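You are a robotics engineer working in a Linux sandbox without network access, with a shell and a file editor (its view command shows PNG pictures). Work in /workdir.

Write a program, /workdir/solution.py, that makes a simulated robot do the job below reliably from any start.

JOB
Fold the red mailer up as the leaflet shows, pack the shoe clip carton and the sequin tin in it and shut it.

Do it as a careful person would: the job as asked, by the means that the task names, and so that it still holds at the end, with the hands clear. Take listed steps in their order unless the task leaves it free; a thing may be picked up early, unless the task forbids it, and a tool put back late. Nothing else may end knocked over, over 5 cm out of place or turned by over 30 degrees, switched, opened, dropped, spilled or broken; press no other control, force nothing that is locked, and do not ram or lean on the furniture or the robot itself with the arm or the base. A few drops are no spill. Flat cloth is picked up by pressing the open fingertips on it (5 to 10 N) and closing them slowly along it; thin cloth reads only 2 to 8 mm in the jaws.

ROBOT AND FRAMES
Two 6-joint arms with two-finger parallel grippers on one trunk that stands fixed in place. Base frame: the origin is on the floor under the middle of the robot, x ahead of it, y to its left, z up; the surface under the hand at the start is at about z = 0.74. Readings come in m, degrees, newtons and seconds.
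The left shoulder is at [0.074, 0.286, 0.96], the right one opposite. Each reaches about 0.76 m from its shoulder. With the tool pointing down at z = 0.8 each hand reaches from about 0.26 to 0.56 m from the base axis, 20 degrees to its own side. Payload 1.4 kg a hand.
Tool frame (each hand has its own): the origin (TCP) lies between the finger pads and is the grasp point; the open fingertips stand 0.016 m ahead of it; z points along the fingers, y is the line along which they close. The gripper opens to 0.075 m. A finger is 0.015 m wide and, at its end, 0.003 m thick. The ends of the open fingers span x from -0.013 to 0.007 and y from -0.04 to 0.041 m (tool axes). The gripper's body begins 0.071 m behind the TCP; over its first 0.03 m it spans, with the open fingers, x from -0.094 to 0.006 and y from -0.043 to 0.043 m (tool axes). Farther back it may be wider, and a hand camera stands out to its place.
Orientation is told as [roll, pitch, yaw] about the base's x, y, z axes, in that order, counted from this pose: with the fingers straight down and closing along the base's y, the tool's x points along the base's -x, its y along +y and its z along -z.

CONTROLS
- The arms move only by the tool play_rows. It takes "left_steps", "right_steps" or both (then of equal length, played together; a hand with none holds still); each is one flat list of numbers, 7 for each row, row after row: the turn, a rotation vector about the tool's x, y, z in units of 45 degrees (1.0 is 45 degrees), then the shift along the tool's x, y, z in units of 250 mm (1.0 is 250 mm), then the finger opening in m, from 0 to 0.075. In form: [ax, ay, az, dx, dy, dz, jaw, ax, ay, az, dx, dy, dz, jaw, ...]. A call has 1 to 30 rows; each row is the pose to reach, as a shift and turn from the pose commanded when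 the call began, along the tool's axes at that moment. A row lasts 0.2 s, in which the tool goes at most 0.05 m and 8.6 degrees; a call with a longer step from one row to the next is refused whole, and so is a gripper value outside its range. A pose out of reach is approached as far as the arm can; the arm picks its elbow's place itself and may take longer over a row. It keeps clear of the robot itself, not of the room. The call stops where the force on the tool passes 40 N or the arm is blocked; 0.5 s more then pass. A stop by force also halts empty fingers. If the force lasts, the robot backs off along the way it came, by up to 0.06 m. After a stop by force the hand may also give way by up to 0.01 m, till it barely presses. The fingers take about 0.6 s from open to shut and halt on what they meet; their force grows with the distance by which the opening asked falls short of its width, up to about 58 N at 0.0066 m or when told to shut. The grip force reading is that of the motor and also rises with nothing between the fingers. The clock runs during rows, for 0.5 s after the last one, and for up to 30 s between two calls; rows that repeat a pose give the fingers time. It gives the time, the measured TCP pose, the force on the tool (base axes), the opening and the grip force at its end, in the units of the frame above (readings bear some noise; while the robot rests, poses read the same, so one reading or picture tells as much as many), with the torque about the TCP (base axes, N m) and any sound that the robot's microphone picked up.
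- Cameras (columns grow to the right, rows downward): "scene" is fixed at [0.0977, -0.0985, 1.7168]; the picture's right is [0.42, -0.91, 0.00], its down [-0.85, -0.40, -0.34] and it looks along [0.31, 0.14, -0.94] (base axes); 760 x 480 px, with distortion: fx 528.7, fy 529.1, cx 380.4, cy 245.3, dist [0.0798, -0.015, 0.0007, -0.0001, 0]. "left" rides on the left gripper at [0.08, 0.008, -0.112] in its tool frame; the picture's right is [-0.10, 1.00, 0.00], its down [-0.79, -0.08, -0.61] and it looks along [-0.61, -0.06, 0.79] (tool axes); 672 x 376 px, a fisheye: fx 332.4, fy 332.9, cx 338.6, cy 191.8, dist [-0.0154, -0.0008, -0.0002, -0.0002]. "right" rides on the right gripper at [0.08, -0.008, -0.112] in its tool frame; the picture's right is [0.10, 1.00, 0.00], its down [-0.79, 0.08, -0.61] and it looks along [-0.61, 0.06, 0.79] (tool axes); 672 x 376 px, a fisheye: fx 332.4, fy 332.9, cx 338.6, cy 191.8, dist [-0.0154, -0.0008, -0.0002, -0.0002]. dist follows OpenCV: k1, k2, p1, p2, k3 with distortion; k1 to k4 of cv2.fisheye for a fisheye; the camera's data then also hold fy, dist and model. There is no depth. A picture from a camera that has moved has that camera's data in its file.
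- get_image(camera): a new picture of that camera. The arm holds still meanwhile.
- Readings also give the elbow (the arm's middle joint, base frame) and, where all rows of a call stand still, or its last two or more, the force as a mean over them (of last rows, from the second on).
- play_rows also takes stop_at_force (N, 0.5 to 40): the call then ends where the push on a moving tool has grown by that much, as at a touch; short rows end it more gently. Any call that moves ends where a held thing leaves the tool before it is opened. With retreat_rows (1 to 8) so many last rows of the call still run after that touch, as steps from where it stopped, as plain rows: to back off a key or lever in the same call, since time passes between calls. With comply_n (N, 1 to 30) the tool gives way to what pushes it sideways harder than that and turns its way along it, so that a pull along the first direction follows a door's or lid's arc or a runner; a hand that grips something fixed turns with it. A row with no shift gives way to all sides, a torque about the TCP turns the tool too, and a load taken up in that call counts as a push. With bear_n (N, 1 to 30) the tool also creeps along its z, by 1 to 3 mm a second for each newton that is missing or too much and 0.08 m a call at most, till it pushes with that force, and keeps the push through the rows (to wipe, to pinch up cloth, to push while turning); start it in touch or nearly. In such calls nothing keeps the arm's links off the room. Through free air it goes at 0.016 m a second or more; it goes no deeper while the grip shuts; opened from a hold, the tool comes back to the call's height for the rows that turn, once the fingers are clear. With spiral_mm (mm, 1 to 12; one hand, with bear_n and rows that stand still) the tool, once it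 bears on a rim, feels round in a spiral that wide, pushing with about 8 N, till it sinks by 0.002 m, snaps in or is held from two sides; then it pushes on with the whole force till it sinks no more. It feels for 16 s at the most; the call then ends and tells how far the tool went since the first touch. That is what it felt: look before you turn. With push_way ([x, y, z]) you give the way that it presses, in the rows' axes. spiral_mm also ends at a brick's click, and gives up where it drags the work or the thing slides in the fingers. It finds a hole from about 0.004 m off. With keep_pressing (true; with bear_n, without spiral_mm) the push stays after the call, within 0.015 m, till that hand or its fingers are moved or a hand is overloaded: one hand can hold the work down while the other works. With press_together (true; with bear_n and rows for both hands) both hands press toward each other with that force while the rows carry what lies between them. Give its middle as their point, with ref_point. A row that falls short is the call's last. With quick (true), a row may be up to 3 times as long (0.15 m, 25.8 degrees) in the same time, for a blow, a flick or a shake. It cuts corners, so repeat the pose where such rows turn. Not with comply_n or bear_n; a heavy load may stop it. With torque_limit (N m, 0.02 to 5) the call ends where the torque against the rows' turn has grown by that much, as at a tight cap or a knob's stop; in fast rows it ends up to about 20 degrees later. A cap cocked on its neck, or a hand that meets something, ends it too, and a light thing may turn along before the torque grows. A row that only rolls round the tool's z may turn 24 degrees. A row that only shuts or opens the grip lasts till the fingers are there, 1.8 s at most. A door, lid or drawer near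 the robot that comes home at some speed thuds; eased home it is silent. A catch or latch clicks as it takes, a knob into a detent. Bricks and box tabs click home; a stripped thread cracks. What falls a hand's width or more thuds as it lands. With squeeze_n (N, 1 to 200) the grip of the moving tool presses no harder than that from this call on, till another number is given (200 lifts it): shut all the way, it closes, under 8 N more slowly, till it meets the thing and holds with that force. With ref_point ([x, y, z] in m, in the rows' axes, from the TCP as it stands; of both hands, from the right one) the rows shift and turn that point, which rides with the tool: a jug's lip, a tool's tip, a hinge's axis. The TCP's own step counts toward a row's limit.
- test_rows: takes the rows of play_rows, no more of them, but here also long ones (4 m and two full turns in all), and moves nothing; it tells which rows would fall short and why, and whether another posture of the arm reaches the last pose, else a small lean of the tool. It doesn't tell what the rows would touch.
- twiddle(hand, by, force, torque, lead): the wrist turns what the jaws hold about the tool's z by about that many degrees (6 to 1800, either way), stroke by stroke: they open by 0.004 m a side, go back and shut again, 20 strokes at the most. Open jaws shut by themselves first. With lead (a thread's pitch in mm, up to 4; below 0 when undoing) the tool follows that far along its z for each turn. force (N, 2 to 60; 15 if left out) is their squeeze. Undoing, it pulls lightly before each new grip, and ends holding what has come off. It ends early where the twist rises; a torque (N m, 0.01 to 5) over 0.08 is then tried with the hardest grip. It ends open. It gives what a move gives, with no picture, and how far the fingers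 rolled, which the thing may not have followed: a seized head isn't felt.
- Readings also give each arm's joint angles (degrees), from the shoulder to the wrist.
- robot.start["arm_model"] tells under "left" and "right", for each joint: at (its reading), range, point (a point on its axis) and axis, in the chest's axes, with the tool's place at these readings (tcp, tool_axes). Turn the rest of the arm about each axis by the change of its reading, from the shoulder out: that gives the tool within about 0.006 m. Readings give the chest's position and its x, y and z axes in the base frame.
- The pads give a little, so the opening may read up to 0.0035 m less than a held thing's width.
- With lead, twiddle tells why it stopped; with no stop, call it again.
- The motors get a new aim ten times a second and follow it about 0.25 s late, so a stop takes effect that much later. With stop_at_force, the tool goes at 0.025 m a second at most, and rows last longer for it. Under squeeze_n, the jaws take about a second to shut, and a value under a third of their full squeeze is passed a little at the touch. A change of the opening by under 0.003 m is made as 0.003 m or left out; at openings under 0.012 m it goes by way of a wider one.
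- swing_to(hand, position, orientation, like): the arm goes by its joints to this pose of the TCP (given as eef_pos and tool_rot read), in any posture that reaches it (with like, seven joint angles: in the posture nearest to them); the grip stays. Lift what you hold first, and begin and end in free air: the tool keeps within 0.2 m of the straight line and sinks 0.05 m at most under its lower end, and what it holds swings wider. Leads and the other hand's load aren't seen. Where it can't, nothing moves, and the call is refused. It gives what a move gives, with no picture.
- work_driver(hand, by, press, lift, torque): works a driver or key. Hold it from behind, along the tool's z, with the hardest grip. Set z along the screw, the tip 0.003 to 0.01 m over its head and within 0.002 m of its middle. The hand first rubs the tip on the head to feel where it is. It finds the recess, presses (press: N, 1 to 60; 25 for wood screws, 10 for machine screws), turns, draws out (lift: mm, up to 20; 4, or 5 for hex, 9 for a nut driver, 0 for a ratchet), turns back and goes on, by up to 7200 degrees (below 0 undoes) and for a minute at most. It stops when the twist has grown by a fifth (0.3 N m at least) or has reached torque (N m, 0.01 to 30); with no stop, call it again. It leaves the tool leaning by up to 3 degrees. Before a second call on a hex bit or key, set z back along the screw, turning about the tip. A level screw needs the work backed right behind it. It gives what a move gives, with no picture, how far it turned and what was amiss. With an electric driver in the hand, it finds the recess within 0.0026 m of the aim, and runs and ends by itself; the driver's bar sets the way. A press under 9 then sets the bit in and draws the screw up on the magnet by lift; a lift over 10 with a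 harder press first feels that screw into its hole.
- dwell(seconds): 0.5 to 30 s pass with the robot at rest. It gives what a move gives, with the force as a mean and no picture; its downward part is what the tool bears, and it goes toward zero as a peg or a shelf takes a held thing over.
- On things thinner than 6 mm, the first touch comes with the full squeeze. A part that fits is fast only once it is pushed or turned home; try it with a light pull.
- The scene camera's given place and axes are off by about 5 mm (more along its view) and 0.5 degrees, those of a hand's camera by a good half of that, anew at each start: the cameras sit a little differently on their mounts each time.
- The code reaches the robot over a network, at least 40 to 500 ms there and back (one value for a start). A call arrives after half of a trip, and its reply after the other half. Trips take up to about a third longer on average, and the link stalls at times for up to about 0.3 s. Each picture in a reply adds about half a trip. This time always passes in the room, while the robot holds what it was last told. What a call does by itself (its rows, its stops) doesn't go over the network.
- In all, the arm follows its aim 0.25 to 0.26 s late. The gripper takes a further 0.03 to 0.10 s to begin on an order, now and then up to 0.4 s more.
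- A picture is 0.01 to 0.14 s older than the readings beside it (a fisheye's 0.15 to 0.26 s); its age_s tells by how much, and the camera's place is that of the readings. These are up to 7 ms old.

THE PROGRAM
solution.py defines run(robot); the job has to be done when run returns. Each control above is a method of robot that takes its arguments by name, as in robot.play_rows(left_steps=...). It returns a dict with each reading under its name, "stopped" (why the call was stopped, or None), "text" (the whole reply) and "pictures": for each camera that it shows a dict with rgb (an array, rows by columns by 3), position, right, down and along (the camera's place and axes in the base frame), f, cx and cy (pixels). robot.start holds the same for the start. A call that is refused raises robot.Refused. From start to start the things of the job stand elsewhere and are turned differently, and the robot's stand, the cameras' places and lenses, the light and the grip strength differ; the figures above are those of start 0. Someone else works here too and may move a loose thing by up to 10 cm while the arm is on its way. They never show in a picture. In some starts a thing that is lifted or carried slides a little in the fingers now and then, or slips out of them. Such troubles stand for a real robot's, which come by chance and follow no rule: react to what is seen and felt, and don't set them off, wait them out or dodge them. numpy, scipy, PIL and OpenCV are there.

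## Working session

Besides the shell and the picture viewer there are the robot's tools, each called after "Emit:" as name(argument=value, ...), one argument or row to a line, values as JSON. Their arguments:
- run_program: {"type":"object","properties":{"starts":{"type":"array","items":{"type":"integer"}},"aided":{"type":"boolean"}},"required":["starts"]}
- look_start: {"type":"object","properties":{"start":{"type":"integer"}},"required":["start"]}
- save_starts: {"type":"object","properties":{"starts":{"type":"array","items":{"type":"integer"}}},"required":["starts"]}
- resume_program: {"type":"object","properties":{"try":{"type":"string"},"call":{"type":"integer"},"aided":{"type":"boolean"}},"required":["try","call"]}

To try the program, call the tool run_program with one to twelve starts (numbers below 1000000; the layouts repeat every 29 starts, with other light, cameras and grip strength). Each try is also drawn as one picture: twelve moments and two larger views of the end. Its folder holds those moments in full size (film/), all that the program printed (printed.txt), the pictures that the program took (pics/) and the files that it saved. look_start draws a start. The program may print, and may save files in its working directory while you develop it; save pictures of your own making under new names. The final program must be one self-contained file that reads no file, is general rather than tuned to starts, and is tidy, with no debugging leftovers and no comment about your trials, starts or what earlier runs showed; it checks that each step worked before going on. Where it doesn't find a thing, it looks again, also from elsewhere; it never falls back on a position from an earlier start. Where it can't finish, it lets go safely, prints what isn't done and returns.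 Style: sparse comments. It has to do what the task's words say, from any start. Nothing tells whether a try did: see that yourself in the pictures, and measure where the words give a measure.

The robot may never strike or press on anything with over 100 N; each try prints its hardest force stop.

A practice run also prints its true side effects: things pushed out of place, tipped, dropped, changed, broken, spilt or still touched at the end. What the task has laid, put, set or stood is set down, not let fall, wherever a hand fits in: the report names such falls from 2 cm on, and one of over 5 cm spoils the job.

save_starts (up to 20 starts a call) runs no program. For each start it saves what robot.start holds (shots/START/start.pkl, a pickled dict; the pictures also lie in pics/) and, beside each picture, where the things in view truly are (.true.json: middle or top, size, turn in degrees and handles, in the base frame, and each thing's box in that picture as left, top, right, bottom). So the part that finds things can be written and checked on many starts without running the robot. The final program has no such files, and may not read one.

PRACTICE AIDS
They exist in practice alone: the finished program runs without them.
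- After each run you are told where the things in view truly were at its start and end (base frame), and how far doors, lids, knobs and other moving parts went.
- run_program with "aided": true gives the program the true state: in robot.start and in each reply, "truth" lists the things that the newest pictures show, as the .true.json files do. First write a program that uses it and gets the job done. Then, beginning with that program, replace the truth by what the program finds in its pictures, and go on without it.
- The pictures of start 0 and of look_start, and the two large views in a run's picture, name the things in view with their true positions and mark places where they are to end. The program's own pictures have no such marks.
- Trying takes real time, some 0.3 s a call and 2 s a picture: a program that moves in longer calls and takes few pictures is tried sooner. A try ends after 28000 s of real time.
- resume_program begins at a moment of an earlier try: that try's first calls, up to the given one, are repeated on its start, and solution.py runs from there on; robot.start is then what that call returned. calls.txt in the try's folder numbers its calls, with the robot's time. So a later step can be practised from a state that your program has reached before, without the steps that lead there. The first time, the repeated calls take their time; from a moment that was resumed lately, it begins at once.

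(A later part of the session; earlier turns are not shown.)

```bash
cd /workdir; ls; wc src/*; cat mk; cat src/e_pack.py
```

```text
__pycache__
mk
old
pics
runs
shots
solution.py
src
start0
w
  338  2113 15544 src/a_core.py
  315  2095 15749 src/b_vis.py
  220  1319  9959 src/c_job.py
  243  1595 11848 src/d_fold.py
  127   910  6391 src/e_pack.py
   79   361  4865 src/x_dev.py
 1322  8393 64356 total
cat src/a_core.py src/b_vis.py src/c_job.py src/d_fold.py src/e_pack.py src/x_dev.py $1 > solution.py
[ -n "$2" ] && echo "STATE='$(base64 -w0 runs/$2_*/state_$3.pkl)'" >> solution.py
python -m py_compile solution.py


class Packer(Folder):
    def local(self, arm, w):
        """A waypoint in the base frame, told in the mailer's axes."""
        B, origin = self.axes(arm), np.r_[self.belief.place[:2], TABLE]
        return To(B.T @ (w.p - origin), B.T @ w.R * [1, arm.side, 1], w.jaw)

    def grip_at(self, arm, spot, yaw, lean, floor=0.0):
        return self.local(arm, To(vec(*spot[:2], TABLE + floor + 4 + 5 * abs(sin(lean))), rot(Z, yaw) @ rot(Y, -lean) @ DOWN, OPEN))

    def take(self, arm, name, spot, yaw, lean):
        w = self.grip_at(arm, spot, yaw, lean)
        self.travel(arm, To(w.p + 45 * Z, w.R, OPEN), hold=1)
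        self.go({arm: [To(w.p + 24 * Z)]}, 10)
        self.settle(arm, within=2)
        self.go({arm: [w]}, 8, hold=1)
        self.settle(arm, within=2)
        self.demand(self.shut(arm, 14) > 40, 'the %s is not between the fingers' % name)
        self.go({arm: [To(w.p + 15 * Z, step=8), To(w.p + 90 * Z)]})

    def put_in(self, arm, lean, floor):
        R = hand(-90, 13, lean)
        p = vec(10, 0, floor + 11 + 5 * abs(sin(lean)))
        self.travel(arm, To(p + [-20, 0, 95 - floor], R))
        self.go({arm: [To(p + [-8, 0, 62 - floor])]}, 10)
        self.settle(arm)
        self.go({arm: [To(p)]}, 8, hold=1)
        self.settle(arm, within=2)
        self.go({arm: [To(jaw=arm.width + 9), To(), To(), To(p + [-4, 0, 30], step=8), To(p + [-14, 0, 75])]}, 15)

    def wing(self, arm):
        name = 'left wing'
        rest, back, lid = (self.angle(arm, n) for n in (name, 'back', 'lid'))
        stances = (0, -90, 0, 62), (60, -90, 10, 62), (120, -90, 35, 58), (165, -90, 48, 41)

        def shape(t):
            moment = np.interp(t - rest, [0, 15, 35, 80], [0, 110, 160, 170])
            give = np.interp(t, [0, 30, 90, 160, 180], [0, 6, 2, -6, -8])
            return against(name, (162, 77.2 + 38), hand(*keyed(t, *stances)),
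                           {'back': back, 'lid': lid + give, name: t}, moment)

        w, T, _ = shape(rest)
        w = To(w.p - 10 * T[:, 2], w.R, 0)
        self.travel(arm, behind(w, 35))
        self.go({arm: [w]}, 10)
        self.sweep(arm, shape, [rest] + [t for t in (30, 60, 90, 120, 145, 165, 180) if t > rest + 10], limit=1.5)
        self.wait(2)
        back = unloaded(shape, 150, 130, 110, 88)
        self.expect(arm, {name: 93})
        self.go({arm: back + [To(back[-1].p + 20 * Y), behind(To(back[-1].p + 20 * Y, back[-1].R), 20)]}, 14)

    def tuck(self, arm):
        """Take the tuck flap by its faces and turn it about its crease while the lid gives way backward."""
        back, lid, rest = (self.angle(arm, name) for name in ('back', 'lid', 'tuck'))

        def shape(t):
            tuck, lean, on_tuck, on_lid = keyed(
                t, (0, rest, lid, 0, 0), (14, rest + 14, lid, 260, 0), (45, 45, -6, 270, 150), (70, 70, -16, 280, 250),
                (124, 124, -47, 280, 280), (160, 95, -22, 0, 0), (185, 72, -8, 0, 0), (200, 58, 6, -60, -150))
            angles = {'back': back, 'lid': lean, 'tuck': tuck}
            tip, T = outside('tuck', (234, 9), angles)
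            push = (on_tuck + on_lid) / 100 * vec(cos(lean), 0, sin(lean))
            R = hand(-90, back + lean + tuck - 90, 38)
            return To(tip + CARD / 2 * T[:, 2], R, 0, np.r_[push, np.cross(T @ [-24, 0, 0], push) - on_tuck * Y]), T, angles

        w, = unloaded(shape, 0)
        self.travel(arm, To(w.p + 42 * Z + 20 * Y, w.R, 40))
        self.go({arm: [To(w.p)]}, 12, hold=1)
        self.settle(arm)
        self.demand(self.shut(arm, 45) < 6, 'the tuck flap is not between the fingers')
        self.sweep(arm, shape, [0, 20, 45, 70, 97, 124])
        self.wait(2)
        self.sweep(arm, shape, [124, 185, 200], limit=0)
        self.expect(arm, {'tuck': 68, 'lid': -3}, 5)
        p = self.aim(arm).p
        self.go({arm: [To(jaw=30, load=0 * Z), To(), To(), To(p + [5, 25, 10]), To(p + [10, 100, 14])]}, 15)

    def roof(self, reach, *rows):
        """The near fingertip on the tuck flap, the far one toward the lid."""
        def shape(t):
            lid, tuck, lean, jaw, ahead, down = keyed(t, *rows)
            angles = {'back': 91, 'lid': lid, 'tuck': tuck}
            tip, T = outside('tuck', (210 + reach, 12), angles)
            R = hand(-90, lean, np.interp(lid, [0, 40], [30, 15]))
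            return To(tip + jaw / 2 * R[:, 1], R, jaw, vec(ahead, 0, -down)), np.eye(3), angles
        return shape

    def land(self, arm, shape):
        w, = unloaded(shape, 0)
        self.travel(arm, To(w.p + 30 * Z, w.R, w.jaw))
        self.go({arm: [To(w.p + 12 * Z)]}, 8)
        self.settle(arm, within=2)
        self.go({arm: [w]}, 6)

    def lean_lid(self, arm):
        lid, tuck = self.angle(arm, 'lid'), self.angle(arm, 'tuck')
        shape = self.roof(28, (0, lid, tuck, 0, 70, 0, 0), (4, lid + 3, 76, 0, 70, -1.2, 4.5), (16, lid + 15, 78, 0, 70, -0.6, 4.3),
                          (36, 36, 75, 0, 70, 0.2, 3.8), (56, 56, 73, 0, 70, 0.9, 3.3))
        self.land(arm, shape)
        self.sweep(arm, shape, [0, 4, 16, 36, 56], limit=1.5)
        self.wait(2)
        self.go({arm: unloaded(shape, 46, 36, 28) + [To(shape(28)[0].p + 30 * Z)]}, 12)
        self.expect(arm, {'lid': 30, 'tuck': 66}, 5)

    def insert(self, arm):
        lid, tuck = self.angle(arm, 'lid'), self.angle(arm, 'tuck')
        shape = self.roof(41, (0, lid, tuck, 0, 70, 0, 0), (8, lid + 6, 74, 0, 70, 0.4, 1.6), (24, 50, 82, 1, 64, 0.6, 3.4),
                          (56, 52, 115, 19, 47, 0, 4), (72, 67, 115, 33, 47, 0, 4))
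        self.land(arm, shape)
        self.sweep(arm, shape, [0, 8, 24, 40, 56], limit=1.5)
        self.look(self.other(arm))
        self.sweep(arm, shape, [56, 64, 72], limit=1.5)
        self.look(self.other(arm))

    def press_lid(self, arm):
        def shape(t):
            lean, jaw, push = keyed(t, (66, 32, 47, 4), (68, 16, 50, 5), (70, 8, 72, 6), (78, 8, 72, 10), (90, 8, 72, 13))
            angles = {'back': 90, 'lid': t}
            tip, T = outside('lid', (210 - 41, 12), angles)
            R = hand(-90, lean, 18)
            return To(tip - jaw / 2 * R[:, 1], R, jaw, np.r_[-push * Z, np.cross(jaw / 2 * R[:, 1], -push * Z)]), T, angles

        self.go({arm: [shape(t)[0] for t in (67, 68, 69, 70)]}, 10, hold=1)
        self.sweep(arm, shape, [70, 78, 85, 90, 91], limit=4)
        self.wait(2)
        self.go({arm: self.lift_off(arm, 50)})
```

```bash
cd /workdir; cat src/a_core.py; cat w/e47.py
```

```text
from functools import partial

import cv2
import numpy as np
from scipy.ndimage import map_coordinates
from scipy.spatial.distance import cdist
from scipy.spatial.transform import Rotation

# Millimetres, newtons and degrees throughout; only joint vectors are in radians.
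X, Y, Z = np.eye(3)
TABLE = 740.0
DOWN = np.diag([-1.0, 1.0, -1.0])
TIP = np.array([0.0, 0.0, 16.0])
OPEN = 75.0
JOINTS = [0, 1, 3, 4, 5, 6]
STIFFNESS = np.array([80e3, 80e3, 80e3, 10e3, 10e3, 10e3])
LAG = np.array([0, 0, 0, 0.4, 0.4, 0.4])
SLACK = np.radians([[0.38, 1.2, 0.72, 0.77, 0.85, 0.65], [0.38, 1.7, 0.9, 0.82, 1.15, 0.67]])
PLAY = np.radians([0.16, 0.12, 0, 0, 0.1, 0.04])
FLEX = np.radians([0, 0.07, 0, 0.33, 0.2, 0]) / 1e3
MOUNT = {'left': ([80.1, 7.8, -127.6], [-28.45, -31.37, 91.77]),
         'right': ([79.9, -7.8, -127.6], [-30.57, -27.72, 81.09])}
HOME = np.radians([30, 40, 90, 40, 80, 0])


def make_balls():
    """An arm as rows of: link (hand, wrist, wrist, forearm), centre, side of the jaws it rides on, radius."""
    rods = [(0, (-3, -33, -86), (-3, 33, -86), 0, 10), (0, (-84, -33, -86), (-84, 33, -86), 0, 10),
            (0, (-44, 0, -115), (-44, 0, -170), 0, 29), (0, (82, 2, -137), (82, 10, -137), 0, 16),
            (0, (0, 0, -132), (70, 6, -132), 0, 9), (1, (1, 5, 35), (42, 6, 31), 0, 34),
            (2, (79, -2, -85), (78, 0, -55), 0, 26), (2, (5, -11, -5), (-20, 22, 20), 0, 38),
            (2, (0, 0, 0), (63, 10, -15), 0, 18), (3, (17, -30, 45), (230, 10, 15), 0, 30)]
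    for s in (-1, 1):
        rods += [(0, (2, s, -3), (0, 14 * s, -70), s, 4), (0, (-2, s, -4), (-70, 12 * s, -62), s, 4),
                 (0, (-10, 4 * s, -22), (-35, 14 * s, -66), s, 5), (0, (-4, 34 * s, -86), (-84, 34 * s, -86), 0, 10)]
    return np.array([(link, *p, s, r) for link, a, b, s, r in rods
                     for p in np.linspace(a, b, int(np.linalg.norm(np.subtract(a, b)) / max(r, 10)) + 2)])


BALLS = make_balls()


class Failed(Exception):
    pass


def spin(axis, angle):
    x, y, z = axis
    c, s = np.cos(angle), np.sin(angle)
    k = 1 - c
    return np.array([[c + x * x * k, x * y * k - z * s, x * z * k + y * s],
                     [x * y * k + z * s, c + y * y * k, y * z * k - x * s],
                     [x * z * k - y * s, y * z * k + x * s, c + z * z * k]])


def rot(axis, degrees):
    return spin(axis, np.radians(degrees))


def exp(degrees):
    angle = np.linalg.norm(degrees)
    return rot(np.asarray(degrees) / angle, angle) if angle > 1e-10 else np.eye(3)


def log(R):
    w = np.array([R[2, 1] - R[1, 2], R[0, 2] - R[2, 0], R[1, 0] - R[0, 1]]) / 2
    s, c = np.linalg.norm(w), (np.trace(R) - 1) / 2
    if c < -0.9:
        return Rotation.from_matrix(R).as_rotvec(degrees=True)
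    return np.degrees(w * np.arctan2(s, c) / s if s > 1e-12 else w)


def wrap(degrees):
    return (degrees + 180) % 360 - 180


def stance(yaw=0.0, lean=0.0, toward=0.0):
    """Tool axes: fingers down, turned by yaw, the wrist leaning toward a bearing."""
    a = np.radians(toward)
    return rot([-np.sin(a), np.cos(a), 0], lean) @ rot(Z, yaw) @ DOWN


def aimed(way, across):
    """Tool axes: fingers along way, closing as nearly as may be along across."""
    y = across - (across @ way) * way
    y /= np.linalg.norm(y)
    return np.c_[np.cross(y, way), y, way]


class Arm:
    """Kinematics of the fingertips.

    errors: joint offsets (6), shift (3) and tilt (2) of the stand, camera mount (6), local rest (6).
    """

    def __init__(self, start, name):
        model = start['arm_model'][name]
        chest = np.array(start['chest position'])
        self.name, self.side = name, 1 if name == 'left' else -1
        self.zero = np.radians(model['at'])[JOINTS]
        self.limits = np.radians(model['range'])[JOINTS]
        self.points = (np.array(model['point'])[JOINTS] + chest) * 1e3
        axes = np.array(model['axis'])[JOINTS]
        self.axes = axes / np.linalg.norm(axes, axis=1)[:, None]
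        self.tool = Rotation.from_matrix(np.array(model['tool_axes']).T).as_matrix()
        self.tip = (np.array(model['tcp']) + chest) * 1e3 + self.tool @ TIP
        self.errors = np.zeros(23)
        self.slack = self.usual = SLACK
        self.lead = np.zeros(6)
        self.load = np.zeros(6)
        self.read(start)
        self.sent = self.q.copy()
        self.adrift = True
        self.aim = self.pose()
        self.jaw = min(self.width, OPEN)

    def read(self, reply):
        n = self.name
        R = Rotation.from_euler('xyz', reply[n + '_tool_rot'], degrees=True).as_matrix() @ DOWN
        p = np.array(reply[n + '_eef_pos']) * 1e3 + R @ TIP
        self.q = self.inverse(p, R, np.radians(reply[n + '_joint angles'])[JOINTS])[0]
        self.width = reply[n + '_width'] * 1e3
        self.force, self.grip = np.array(reply[n + '_ft_force']), reply[n + '_grasp_force']

    def forward(self, q):
        R, t = np.eye(3), np.zeros(3)
        axes, points = np.empty((6, 3)), np.empty((6, 3))
        for i in range(6):
            axes[i], points[i] = R @ self.axes[i], R @ self.points[i] + t
            R = R @ spin(self.axes[i], q[i] - self.zero[i])
            t = points[i] - R @ self.points[i]
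        return R @ self.tip + t, R @ self.tool, axes, points

    def torques(self, q, load):
        p, _, axes, points = self.forward(q)
        return np.cross(axes, p - points) @ load[:3] + axes @ load[3:]

    def burden(self, q):
        """How the joints' friction grows with the weight that they bear."""
        p, R, axes, points = self.forward(q)
        centre = p - 130 * R[:, 2]
        return np.array([1, 0.15 + abs(np.cross(axes[1], points[2] + points[3] + centre - 3 * points[1])[2]) / 1100,
                         1, 1, 0.75 + abs(np.cross(axes[4], centre - points[4])[2]) / 130, 1])

    def band(self, q):
        """How far each joint's command has to run ahead of it."""
        return self.lead * np.where(self.lead > 0, *self.slack) * self.burden(q)

    def lacking(self):
        """The push that would take the fingertips the rest of the way to their aim."""
        J = np.array([self.torques(self.q, np.r_[e, 0, 0, 0]) for e in np.eye(3)])
        return np.linalg.solve(J / STIFFNESS @ J.T, self.aim[0] - self.pose()[0])

    def inverse(self, p, R, q, margin=-0.05, offset=0.0):
        low, high = self.limits[:, 0] + margin, self.limits[:, 1] - margin
        for _ in range(40):
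            at, turn, axes, points = self.forward(q + offset)
            miss = np.r_[p - at, 100 * np.radians(log(R @ turn.T))]
            if miss @ miss < 1e-4:
                break
            J = np.vstack([np.cross(axes, at - points).T, 100 * axes.T])
            pull = J.T @ miss
            J[:, ((q <= low) & (pull < 0)) | ((q >= high) & (pull > 0))] = 0
            step = np.linalg.solve(J.T @ J + 10 * np.eye(6), J.T @ miss)
            if np.abs(step).max() < 1e-5:
                break
            q = np.clip(q + step * min(1, 0.4 / np.abs(step).max()), low, high)
        return q, np.linalg.norm(miss)

    def offset(self, q, errors):
        p, R, axes, points = self.forward(q)
        weight = 14 * np.cross(axes, p - 130 * R[:, 2] - points)[:, 2]
        return np.radians(errors[:6]) - FLEX * (weight + np.cross(axes, p - points) @ self.load[:3] + axes @ self.load[3:])

    def pose(self, q=None, errors=None):
        """Where the fingertips truly are."""
        q = self.q - PLAY * self.lead if q is None else q
        e = self.errors if errors is None else errors
        p, R = self.forward(q + self.offset(q, e))[:2]
        tilt = exp([e[9], e[10], 0])
        return self.points[0] + tilt @ (p - self.points[0]) + e[6:9] + e[17:20], exp(e[20:]) @ tilt @ R

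    def solve(self, p, R, q):
        e = self.errors
        tilt = exp([e[9], e[10], 0])
        p = self.points[0] + tilt.T @ (p - self.points[0] - e[6:9] - e[17:20])
        return self.inverse(p, tilt.T @ exp(e[20:]).T @ R, q, 0.045, self.offset(q, e))

    def balls(self, q, jaw, true=False):
        p, R, axes, points = self.forward(q + self.offset(q, self.errors) * true)
        s, d = self.side, (points[3] - points[2]) / np.linalg.norm(points[3] - points[2])
        frames = np.array([R * [1, s, 1]] + [np.c_[x, y, z] for x, y, z in (
            (s * axes[4], np.cross(axes[4], R[:, 2]), -R[:, 2]),
            (s * axes[4], s * axes[3], s * np.cross(axes[4], axes[3])), (d, s * axes[3], np.cross(d, axes[3])))])
        link = BALLS[:, 0].astype(int)
        local = BALLS[:, 1:4] + BALLS[:, 4:5] * jaw / 2 * Y
        origins = np.array([p, *points[[5, 3, 2]]]) + (self.pose(q)[0] - p) * true
        return np.einsum('nij,nj->ni', frames[link], local) + origins[link]

    def camera(self, p, R, errors):
        place, turn = MOUNT[self.name]
        return p + R @ (place + errors[11:14]), R @ exp(errors[14:17]) @ exp(turn)


class To:
    """A waypoint of the fingertips; what is left out stays. load is a push, or a push and a moment."""

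    def __init__(self, p=None, R=None, jaw=None, load=None, step=None):
        self.p, self.R, self.jaw, self.step = p, R, jaw, step
        self.load = None if load is None else np.r_[load, np.zeros(6)][:6]


class Rig:
    def __init__(self, robot):
        self.robot = robot
        self.left, self.right = self.arms = [Arm(robot.start, n) for n in ('left', 'right')]
        self.heard = ''

    def note(self, reply):
        for arm in self.arms:
            arm.read(reply)
        self.heard += ' '.join(line for line in reply['text'].split('\n')
                               if not line.startswith(('clock', 'left_', 'right_', 'chest', 'left joints', 'right joints')))
        return reply

    def wait(self, seconds=0.5):
        self.note(self.robot.dwell(seconds=seconds))

    def anchor(self, arm):
        """Make the commanded pose known again, in free air."""
        q = arm.q
        p, R = arm.forward(q)[:2]
        self.note(self.robot.swing_to(
            hand=arm.name, position=((p - R @ TIP) / 1e3).tolist(),
            orientation=Rotation.from_matrix(R @ DOWN).as_euler('xyz', degrees=True).tolist()))
        arm.sent, arm.adrift = q, False
        arm.lead, arm.load, arm.aim = np.zeros(6), np.zeros(6), arm.pose()

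    def sample(self, paths, step):
        last = {arm: (*arm.aim, arm.jaw, arm.load) for arm in paths}
        rows = {arm: [] for arm in paths}
        for i in range(max(map(len, paths.values()))):
            goal, count = {}, 1
            for arm, path in paths.items():
                w = path[i] if i < len(path) else To()
                goal[arm] = [old if new is None else new
                             for old, new in zip(last[arm], (w.p, w.R, w.jaw, w.load))]
                pace = w.step or step
                far = np.linalg.norm(goal[arm][0] - last[arm][0]) / pace
                turn = np.linalg.norm(log(last[arm][1].T @ goal[arm][1])) / min(7, pace / 2)
                count = max(count, int(np.ceil(max(far, turn) - 0.05)))
            for arm in paths:
                (p, R, _, load), (p1, R1, jaw, load1) = last[arm], goal[arm]
                w = log(R.T @ R1)
                rows[arm] += [(p + (p1 - p) * f, R @ exp(w * f), jaw, load + (load1 - load) * f)
                              for f in np.arange(1, count + 1) / count]
            last = goal
        return rows

    def move(self, paths, step=30.0, hold=0, **options):
        """Play the waypoints, leading each joint by its friction's dead band."""
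        rows = self.sample(paths, step)
        at = {arm: arm.solve(*arm.aim, arm.q)[0] if arm.load.any() else arm.q for arm in paths}
        begin = dict(at)
        jaw = {arm: arm.jaw for arm in paths}
        push = {arm: arm.torques(arm.q, arm.load) / STIFFNESS for arm in paths}
        wanted, plan = {}, {arm: [] for arm in paths}
        for arm in paths:
            q, wanted[arm], arm.miss = arm.q, [], 0
            for p, R, _, arm.load in rows[arm]:
                q, miss = arm.solve(p, R, q)
                arm.miss = max(arm.miss, miss)
                wanted[arm].append(q)
        for k in range(len(rows[arm])):
            reverse = False
            for arm in paths:
                change = wanted[arm][k] - at[arm]
                lead = np.where(np.abs(change) > 0.002, np.sign(change), arm.lead)
                reverse |= bool(np.any((lead != arm.lead)[:3] & (np.abs(change)[:3] > 0.005)))
                arm.lead = lead
            if reverse and step < 15:
                for arm in paths:
                    plan[arm].append((at[arm] + arm.band(at[arm]) + push[arm], jaw[arm]))
            for arm in paths:
                q = wanted[arm][k]
                ahead = LAG * (wanted[arm][min(k + 1, len(rows[arm]) - 1)] - q)
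                at[arm] = np.where(np.abs(q - at[arm]) > 0.002, q, at[arm])
                jaw[arm], push[arm] = rows[arm][k][2], arm.torques(q, rows[arm][k][3]) / STIFFNESS
                plan[arm].append((at[arm] + arm.band(at[arm]) + arm.lead * PLAY + push[arm] + ahead, jaw[arm]))
        for arm in paths:
            plan[arm] += plan[arm][-1:] * hold
            p, R, arm.jaw, arm.load = rows[arm][-1]
            arm.aim, arm.travel = (p, R), wanted[arm][-1] - begin[arm]
        return self.play(plan, options)

    def play(self, plan, options):
        poses = {arm: [(arm.sent, arm.jaw)] for arm in plan}
        for k in range(len(next(iter(plan.values())))):
            parts = 1
            for arm in plan:
                (p, R), (p1, R1) = (arm.forward(q)[:2] for q in (poses[arm][-1][0], plan[arm][k][0]))
                parts = max(parts, np.linalg.norm(p1 - p - (R1 - R) @ TIP) / 46, np.linalg.norm(log(R.T @ R1)) / 8)
            parts = int(np.ceil(parts))
            for arm in plan:
                q, (q1, jaw) = poses[arm][-1][0], plan[arm][k]
                q1 = np.clip(q1, arm.limits[:, 0] + 0.005, arm.limits[:, 1] - 0.005)
                poses[arm] += [(q + (q1 - q) * (i + 1) / parts, jaw) for i in range(parts)]
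        for first in range(1, len(poses[arm]), 30):
            steps = {}
            for arm in plan:
                p0, R0 = arm.forward(arm.sent)[:2]
                steps[arm.name + '_steps'] = flat = []
                for arm.sent, jaw in poses[arm][first:first + 30]:
                    p, R = arm.forward(arm.sent)[:2]
                    flat += np.r_[log(R0.T @ R) / 45, R0.T @ (p - p0 - (R - R0) @ TIP) / 250, jaw / 1e3].tolist()
            reply = self.note(self.robot.play_rows(**steps, **options))
            short = [arm for arm in self.arms if reply['stopped'] or arm.name + ' hand out of reach' in reply['text']]
            for arm in short:
                arm.sent, arm.aim, arm.adrift = arm.q.copy(), arm.pose(), True
                arm.lead, arm.load = np.zeros(6), np.zeros(6)
            if short:
                return False
        return True

    def learn(self, arm):
        """After a move through free air: adapt the dead bands to what was left over."""
        sure = (arm.travel * arm.lead > 0.002) & (arm.lead == [[1], [-1]])
        seen = np.clip((arm.sent - arm.q) * arm.lead / arm.burden(arm.q), 0.002, 0.045)
        arm.slack = arm.slack + 0.7 * (seen - arm.slack) * sure
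        arm.usual = arm.usual + 0.08 * (seen - arm.usual) * sure

    def settle(self, *arms, within=1.2):
        for _ in range(3):
            arms = [arm for arm in arms if np.linalg.norm(arm.pose()[0] - arm.aim[0]) > within]
            for arm in arms:
                self.learn(arm)
            if arms:
                self.move({arm: [To()] for arm in arms}, 4)
def run(robot):
    g=Dev(robot); L,R=g.arms
    g.quiet=False
    g.lean_lid(L); g.look(R); g.insert(L); g.press_lid(L); g.wait(5); g.park(L); g.look(R,L,None)
```

```bash
cd /workdir; cat src/c_job.py; cat src/x_dev.py
```

```text
# Work on the mailer is written for the left arm in the mailer's own axes (u, v, height above
# the table) and mirrored for the right arm, so v always grows toward the arm's own side.


def vec(*parts):
    return np.array(parts, float)


def sin(degrees):
    return np.sin(np.radians(degrees))


def cos(degrees):
    return np.cos(np.radians(degrees))


def keyed(t, *rows):
    rows = np.array(rows, float)
    return [np.interp(t, rows[:, 0], column) for column in rows.T[1:]]


def hand(yaw, back=0.0, out=0.0):
    """Tool axes, the wrist leaning back toward the robot and out toward the arm's own side."""
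    return rot(Y, -back) @ rot(X, -out) @ stance(yaw)


def rod(lean, bearing):
    return stance(bearing - 90, lean, bearing)


def slant(T, sweep, toe):
    """A way in from the side, swept toward the crease of a panel with the axes T and toed in toward it."""
    return T @ [-cos(toe) * sin(sweep), -cos(toe) * cos(sweep), sin(toe)]


def behind(w, by):
    return To(w.p - by * w.R[:, 2], w.R, w.jaw)


def unloaded(shape, *stops):
    return [To(w.p, w.R, w.jaw, 0 * Z) for w in (shape(t)[0] for t in stops)]


def outside(name, point, angles):
    """A point on the outer face of a panel, and the panel's axes (normal last, pointing inward)."""
    T, t = unfold((0, 0, 0), [angles.get(crease, 0) for crease in CREASES])[name]
    return T @ [*point, -CARD / 2] + t - TABLE * Z, T


def against(name, point, R, angles, moment):
    """Shut fingers on the outside of a panel, turning it about its crease."""
    panel = PANELS[name]
    p, T = outside(name, point, angles)
    f = np.linspace(0, 1, 60)[:, None, None]
    skin = np.concatenate([(h[:4] * (1 - f) + h[4:8] * f).reshape(-1, 3) for h in hand_hulls(p, R, 0, 1)[3:]])
    skin = (skin - p) @ T + [*point, 0]
    over = (skin @ panel.normals.T < (panel.outline * panel.normals).sum(1)).all(1)
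    lever = np.linalg.norm(np.cross(panel.axis, [*point, 0] - panel.pivot))
    return To(p - T[:, 2] * skin[over, 2].max(), R, 0, moment / lever * T[:, 2]), T, angles


class Hands(Rig):
    """Moves in the mailer's axes."""

    def __init__(self, robot):
        super().__init__(robot)
        self.belief = Belief(self.arms)
        self.clutter = {}

    def other(self, arm):
        return self.arms[arm is self.left]

    def axes(self, arm):
        return rot(Z, self.belief.place[2]) * [1, arm.side, 1]

    def world(self, arm, w):
        B, origin = self.axes(arm), np.r_[self.belief.place[:2], TABLE]
        return To(None if w.p is None else origin + B @ w.p, None if w.R is None else B @ w.R * [1, arm.side, 1], w.jaw,
                  None if w.load is None else np.r_[B @ w.load[:3], arm.side * B @ w.load[3:]], w.step)

    def aim(self, arm):
        B, origin = self.axes(arm), np.r_[self.belief.place[:2], TABLE]
        return To(B.T @ (arm.aim[0] - origin), B.T @ arm.aim[1] * [1, arm.side, 1])

    def crease(self, arm, name):
        return CREASES.index(name.replace('left', arm.name))

    def angle(self, arm, name):
        return self.belief.angles[self.crease(arm, name)]

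    def expect(self, arm, angles, spread=3.0):
        for name, angle in angles.items():
            self.belief.reset([self.belief.ANGLES.start + self.crease(arm, name)], angle, spread)

    def demand(self, condition, trouble):
        if not condition:
            raise Failed(trouble)

    def go(self, paths, step=30.0, hold=0, **options):
        paths = {arm: [self.world(arm, w) for w in path] for arm, path in paths.items()}
        self.demand(self.move(paths, step, hold, **options), 'a move was cut short')

    def room(self, arm, postures, jaws):
        """For each posture, the least gap between the arm and everything else."""
        other = self.other(arm)
        read = np.array([arm.balls(q, jaw) for q, jaw in zip(postures, jaws)])
        P = np.array([arm.balls(q, jaw, True) for q, jaw in zip(postures, jaws)])
        x, y, z = np.moveaxis(P, -1, 0)
        beside = cdist(read.reshape(-1, 3), other.balls(other.q, other.width)) - BALLS[:, 5]
        trunk = read[..., 0] - np.where(np.abs(read[..., 1]) < 140, 184, 170) + 999 * (BALLS[:, 0] == 3)
        gaps = [z - TABLE, trunk, beside.min(1).reshape(x.shape) - 10,
                np.maximum(z - TABLE - 260, 665 - x), np.max([z - TABLE - 100, 400 + y, 490 - x], 0)]
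        for name, (R, t) in unfold(self.belief.place, self.belief.angles).items():
            panel, local = PANELS[name], (P - t) @ R
            beyond = (local @ panel.normals.T - (panel.outline * panel.normals).sum(1)).max(-1)
            gaps.append(np.hypot(beyond.clip(0), local[..., 2]) - CARD / 2)
        for centre, radius in self.clutter.values():
            gaps.append(np.maximum(np.hypot(x - centre[0], y - centre[1]) - radius, z - TABLE - 20))
        return (np.min(gaps, 0) - BALLS[:, 5]).min(1)

    def route(self, arm, goal, jaw):
        """Postures and openings that lead to a goal with room to spare."""
        ends, jaws = (arm.q, goal), (arm.jaw, jaw)
        tight, tips = self.room(arm, ends, jaws), [arm.pose(q) for q in ends]
        random, best = np.random.default_rng(0), (-np.inf,)
        for attempt in range(150):
            size = min(attempt, 25) * 6
            stops = [ends[0]]
            for q, (p, R) in zip(ends, tips):
                shift = random.uniform([-0.5, -0.3, 0, 0], [0.5, 1, 1, 0.7]) * size
                via = arm.solve(p + shift[:3] * [1, arm.side, 1] - shift[3] * R[:, 2], R, q)[0]
                stops.append(via + random.normal(0, size / 1000, 6) * (attempt % 2))
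            stops = np.clip(stops + [goal], arm.limits[:, 0] + 0.05, arm.limits[:, 1] - 0.05)
            legs = [np.linspace(a, b, int(np.ceil((np.abs(b - a) / [0.05, 0.05, 0.05, 0.1, 0.1, 0.12]).max())) + 1)[1:]
                    for a, b in zip(stops, stops[1:])]
            path = np.concatenate(legs + [[goal]])
            openings = np.where(np.arange(len(path)) < len(legs[0]) + len(legs[1]) // 2, *jaws)
            far = cdist([arm.forward(q)[0] for q in path], [arm.forward(q)[0] for q in ends])
            spare = (self.room(arm, path, openings) - (tight - 2 + far / 5).min(1).clip(None, 24)).min()
            best = max(best, (spare, -attempt, path, openings))
            if best[0] > -attempt / 20:
                break
        self.demand(best[0] > -12, 'no free way for the %s arm' % arm.name)
        return best[2:]

    def travel(self, arm, w, hold=0):
        w = self.world(arm, w)
        goal, miss = arm.solve(w.p, w.R, HOME)
        self.demand(miss < 25, 'a place is out of the %s arm\'s reach' % arm.name)
        path = [To(*arm.pose(q), jaw) for q, jaw in zip(*self.route(arm, goal, arm.jaw if w.jaw is None else w.jaw))]
        arm.slack = arm.usual
        self.demand(self.move({arm: path}, 36, hold), 'a move was cut short')

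    def hold(self, arm, u, v, R, jaw, push):
        """Press the card down on the table."""
        self.travel(arm, To(vec(u, v, 25), R, jaw))
        self.go({arm: [To(vec(u, v, 10), step=8), To(vec(u, v, 3), step=4), To(load=-push * Z / 2), To(load=-push * Z)]}, hold=1)

    def lift_off(self, arm, height=20.0):
        """Waypoints that take a hand up from where it presses."""
        p = self.aim(arm).p
        return [To(load=0 * Z), To(p + 8 * Z, step=8), To(p + height * Z)]

    def let_up(self, arm):
        self.go({arm: self.lift_off(arm, 30)})
        self.park(arm)

    def park(self, *arms):
        for arm in arms or self.arms:
            p = self.axes(arm).T @ (vec(390, 270 * arm.side, TABLE + 120) - np.r_[self.belief.place[:2], TABLE])
            self.travel(arm, To(p, hand(-10 - self.belief.place[2] * arm.side, 0, 30), OPEN))

    def shut(self, arm, squeeze):
        self.go({arm: [To(jaw=0)]}, hold=5, squeeze_n=squeeze)
        for _ in range(4):
            width = arm.width
            self.wait()
            if width - arm.width < 0.5:
                break
        return arm.width

    def sweep(self, arm, shape, stops, limit=2.0, step=10.0):
        """Follow a panel round its crease; what the fingertips lag behind is made up by a harder push."""
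        extra = np.zeros(3)
        for start, end in zip(stops, stops[1:]):
            path = []
            for t in np.linspace(start, end, int(abs(end - start) // 8) + 2)[1:]:
                w, T, angles = shape(t)
                w.load[:3] += T @ extra
                path.append(w)
            self.go({arm: path}, step)
            extra = np.clip(extra + 0.7 * (self.axes(arm) @ T).T @ arm.lacking(), -limit, limit)

    def prise(self, arm, pin, way, R, rolls, squeeze=24):
        """Pin the card with one finger, catch its edge with the other and roll the hand to lift that edge."""
        def rolled(angle, width, jaw=None):
            T = rot(np.cross(way, Z), angle)
            half = width / 2 * T @ way
            at = vec(*pin, CARD + 6 * abs(R[2, 0])) + half + (71 - width) / 2 * way * (angle > 0)
            return To(at, T @ R, jaw, np.r_[-20 * Z, np.cross(half, 20 * Z) * (1 if angle > 0 else 0.2)])

        w = rolled(-2, OPEN)
        self.travel(arm, To(w.p + 45 * Z, w.R, OPEN))
        self.go({arm: [To(w.p + 30 * Z, step=12)]}, hold=2)
        self.look(arm)
        self.go({arm: [To(w.p + 7 * Z, w.R)]}, 6)
        self.settle(arm)
        self.go({arm: [To(w.p, step=4), w]}, hold=1)
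        self.go({arm: [rolled(-2, 71, jaw=0)]}, hold=5, squeeze_n=squeeze)
        for angle in rolls:
            self.go({arm: [rolled(angle, max(arm.width, 50))]}, 6)
            self.demand(arm.width > 38, 'the edge slipped from under the finger')

    def let_go(self, arm):
        load = np.r_[self.axes(arm).T @ arm.load[:3], arm.side * self.axes(arm).T @ arm.load[3:]]
        w = self.aim(arm)
        self.go({arm: [To(load=load / 4), To(jaw=min(OPEN, max(arm.width, 50) + 6), load=0 * Z), To(),
                       To(w.p - 15 * w.R[:, 2], step=8), To(w.p - 25 * w.R[:, 2] + 10 * Z)]})


import re, pickle, os, sys, time, copy
np.set_printoptions(precision=1, suppress=True, linewidth=220)
def ab(n): return ''.join(w[0] for w in n.split()) if ' ' in n else n[:2].replace('li','lid')
def ang(base=None,**k):
    a=np.zeros(16) if base is None else np.array(base,float)
    for n,v in k.items(): a[[ab(c) for c in CREASES].index(n)]=v
    return a
def ii(p): return '[%s]'%' '.join('%d'%round(x) for x in p)
TRUE={n:'red mailer '+(n+' wall' if n in('front','back') or n.endswith(('outer','inner')) else n.replace('top','wall top').replace('wing','lid wing').replace('tuck','tuck flap')) for n in CREASES}
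class Spy:
    def __init__(s,robot):
        s._r=robot; s.start=robot.start; s.Refused=robot.Refused; s.truth={}; s.fresh=[]; s.n=0; s.clock=0; s.take(robot.start); s.shots=[]; s.last=np.zeros(16); s.lastp=np.zeros(4); s.text=''
    def take(s,r):
        s.clock=r.get('clock',s.clock); s.text=r['text']
        if 'truth' in r:
            for t in r['truth']: s.truth[t['name']]=t
            s.fresh=[t['name'] for t in r['truth']]
        return r
    def __getattr__(s,k):
        def f(**a):
            s.n+=1; return s.take(getattr(s._r,k)(**a))
        return f
    def place(s):
        m=s.truth['red mailer']; return np.array([m['centre'][0]*1e3,m['centre'][1]*1e3,wrap(m['yaw']+90)])
    def now(s): return np.array([s.truth[TRUE[n]]['now'] if TRUE[n] in s.truth else 0 for n in CREASES])
    def news(s):
        if 'red mailer' not in s.truth: return ''
        a=s.now(); k=np.abs(a-s.last)>1.5; s.last=np.where(k,a,s.last); p=np.r_[s.place(),s.truth['red mailer'].get('tilt') or 0]
        t=' '.join('%s%.0f'%(ab(n),x) for n,x,c in zip(CREASES,a,k) if c)
        if np.abs(p-s.lastp).max()>1.5: s.lastp=p; t+=' box'+ii(p)
        return t
class Dev(Packer):
    def __init__(g,robot):
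        if robot.start['clock']>0: g.restore(Spy(robot))
        else: super().__init__(Spy(robot)); g.more={'clutter':g.clutter}
        g.L,g.R=g.arms; g.quiet=True
    def save(g):
        pickle.dump(dict(arms=[a.__dict__ for a in g.arms],x=g.belief.x,P=g.belief.P,truth=g.robot.truth,n=g.robot.n,clock=g.robot.clock,more=getattr(g,'more',{})),open('state_%d.pkl'%g.robot.n,'wb'))
    def restore(g,spy):
        import base64; s=pickle.loads(base64.b64decode(STATE)); g.robot=spy; spy.n=s['n']; spy.truth={**s['truth'],**spy.truth}; g.heard=''
        g.left,g.right=g.arms=[Arm.__new__(Arm) for _ in 'lr']; g.more=s.get('more',{}); g.clutter=g.more.setdefault('clutter',{})
        for a,d in zip(g.arms,s['arms']): a.__dict__.update(d); a.__dict__.update({} if 'usual' in d else dict(usual=SLACK,slack=SLACK))
        g.belief=Belief(g.arms); g.belief.x[:]=s['x']; g.belief.P=s['P']
        if abs(s['clock']-spy.clock)>2: print('CLOCK',s['clock'],spy.clock)
    def where(g):
        f=sys._getframe(2); o=[]
        while f and f.f_code.co_name!='run':
            if f.f_code.co_name not in('go','wait','move','look','tell'): o.append(f.f_code.co_name)
            f=f.f_back
        return o[0] if o else 'run'
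    def tell(g,tag,arms=(),force=False):
        t=''; news=g.robot.news(); heard=re.sub(r'stops so far: \d+, the hardest at \d+ N','',g.heard[getattr(g,'told',0) if len(g.heard)>=getattr(g,'told',0) else 0:]).strip()[:130]
        for a in arms:
            e=g.axes(a).T@(a.pose()[0]-a.aim[0]); t+=' %s%se%s'%(a.name[0],ii(g.aim(a).p),ii(e))+(' MISS%.0f'%a.miss if getattr(a,'miss',0)>1 else '')+(' w%.1f'%a.width if abs(a.width-a.jaw)>2 else '')
            force|=np.abs(e).max()>9 or getattr(a,'miss',0)>1
        g.save()
        if news or heard or force or not g.quiet: print('#%d %s%s | %s %s'%(g.robot.n,tag,t,news,heard))
        g.told=len(g.heard)
    def move(g,paths,*a,**k):
        ok=super().move(paths,*a,**k); g.tell(g.where(),list(paths)); return ok
    def wait(g,s=.5): super().wait(s); g.tell('wait')
    def shoot(g,arm=None):
        name=arm.name if arm else 'scene'; v=View(g.robot.get_image(camera=name)['pictures'][name],arm); b=g.belief
        g.robot.shots.append(dict(n=g.robot.n,name=name,x=b.x.copy(),P=b.P.copy(),arms=[(a.q,a.lead,a.width) for a in g.arms],truth=copy.deepcopy(g.robot.truth),fresh=g.robot.fresh,now=g.robot.now()))
        pickle.dump(g.robot.shots,open('shots.pkl','wb')); return v
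    def look(g,*arms):
        b=g.belief; t=''
        for i,a in enumerate(arms):
            v=g.shoot(a)
            if not i:
                b.reset(b.ANGLES,g.robot.now(),2); b.reset(b.PLACE,g.robot.place()+g.more.get('off',[1.7,-7,.2]),[4,4,1.5])
            t+=ii(b.update(v).sum(1))
        g.more['off']=b.place-g.robot.place(); g.tell('look %s off%s'%(t,g.more['off']),force=True)
    def demand(g,c,t):
        if not c:
            print('DEMAND',t,g.robot.text[-150:] if 'short' in t else '')
            if 'short' in t or getattr(g,'strict',False): raise Failed(t)
```

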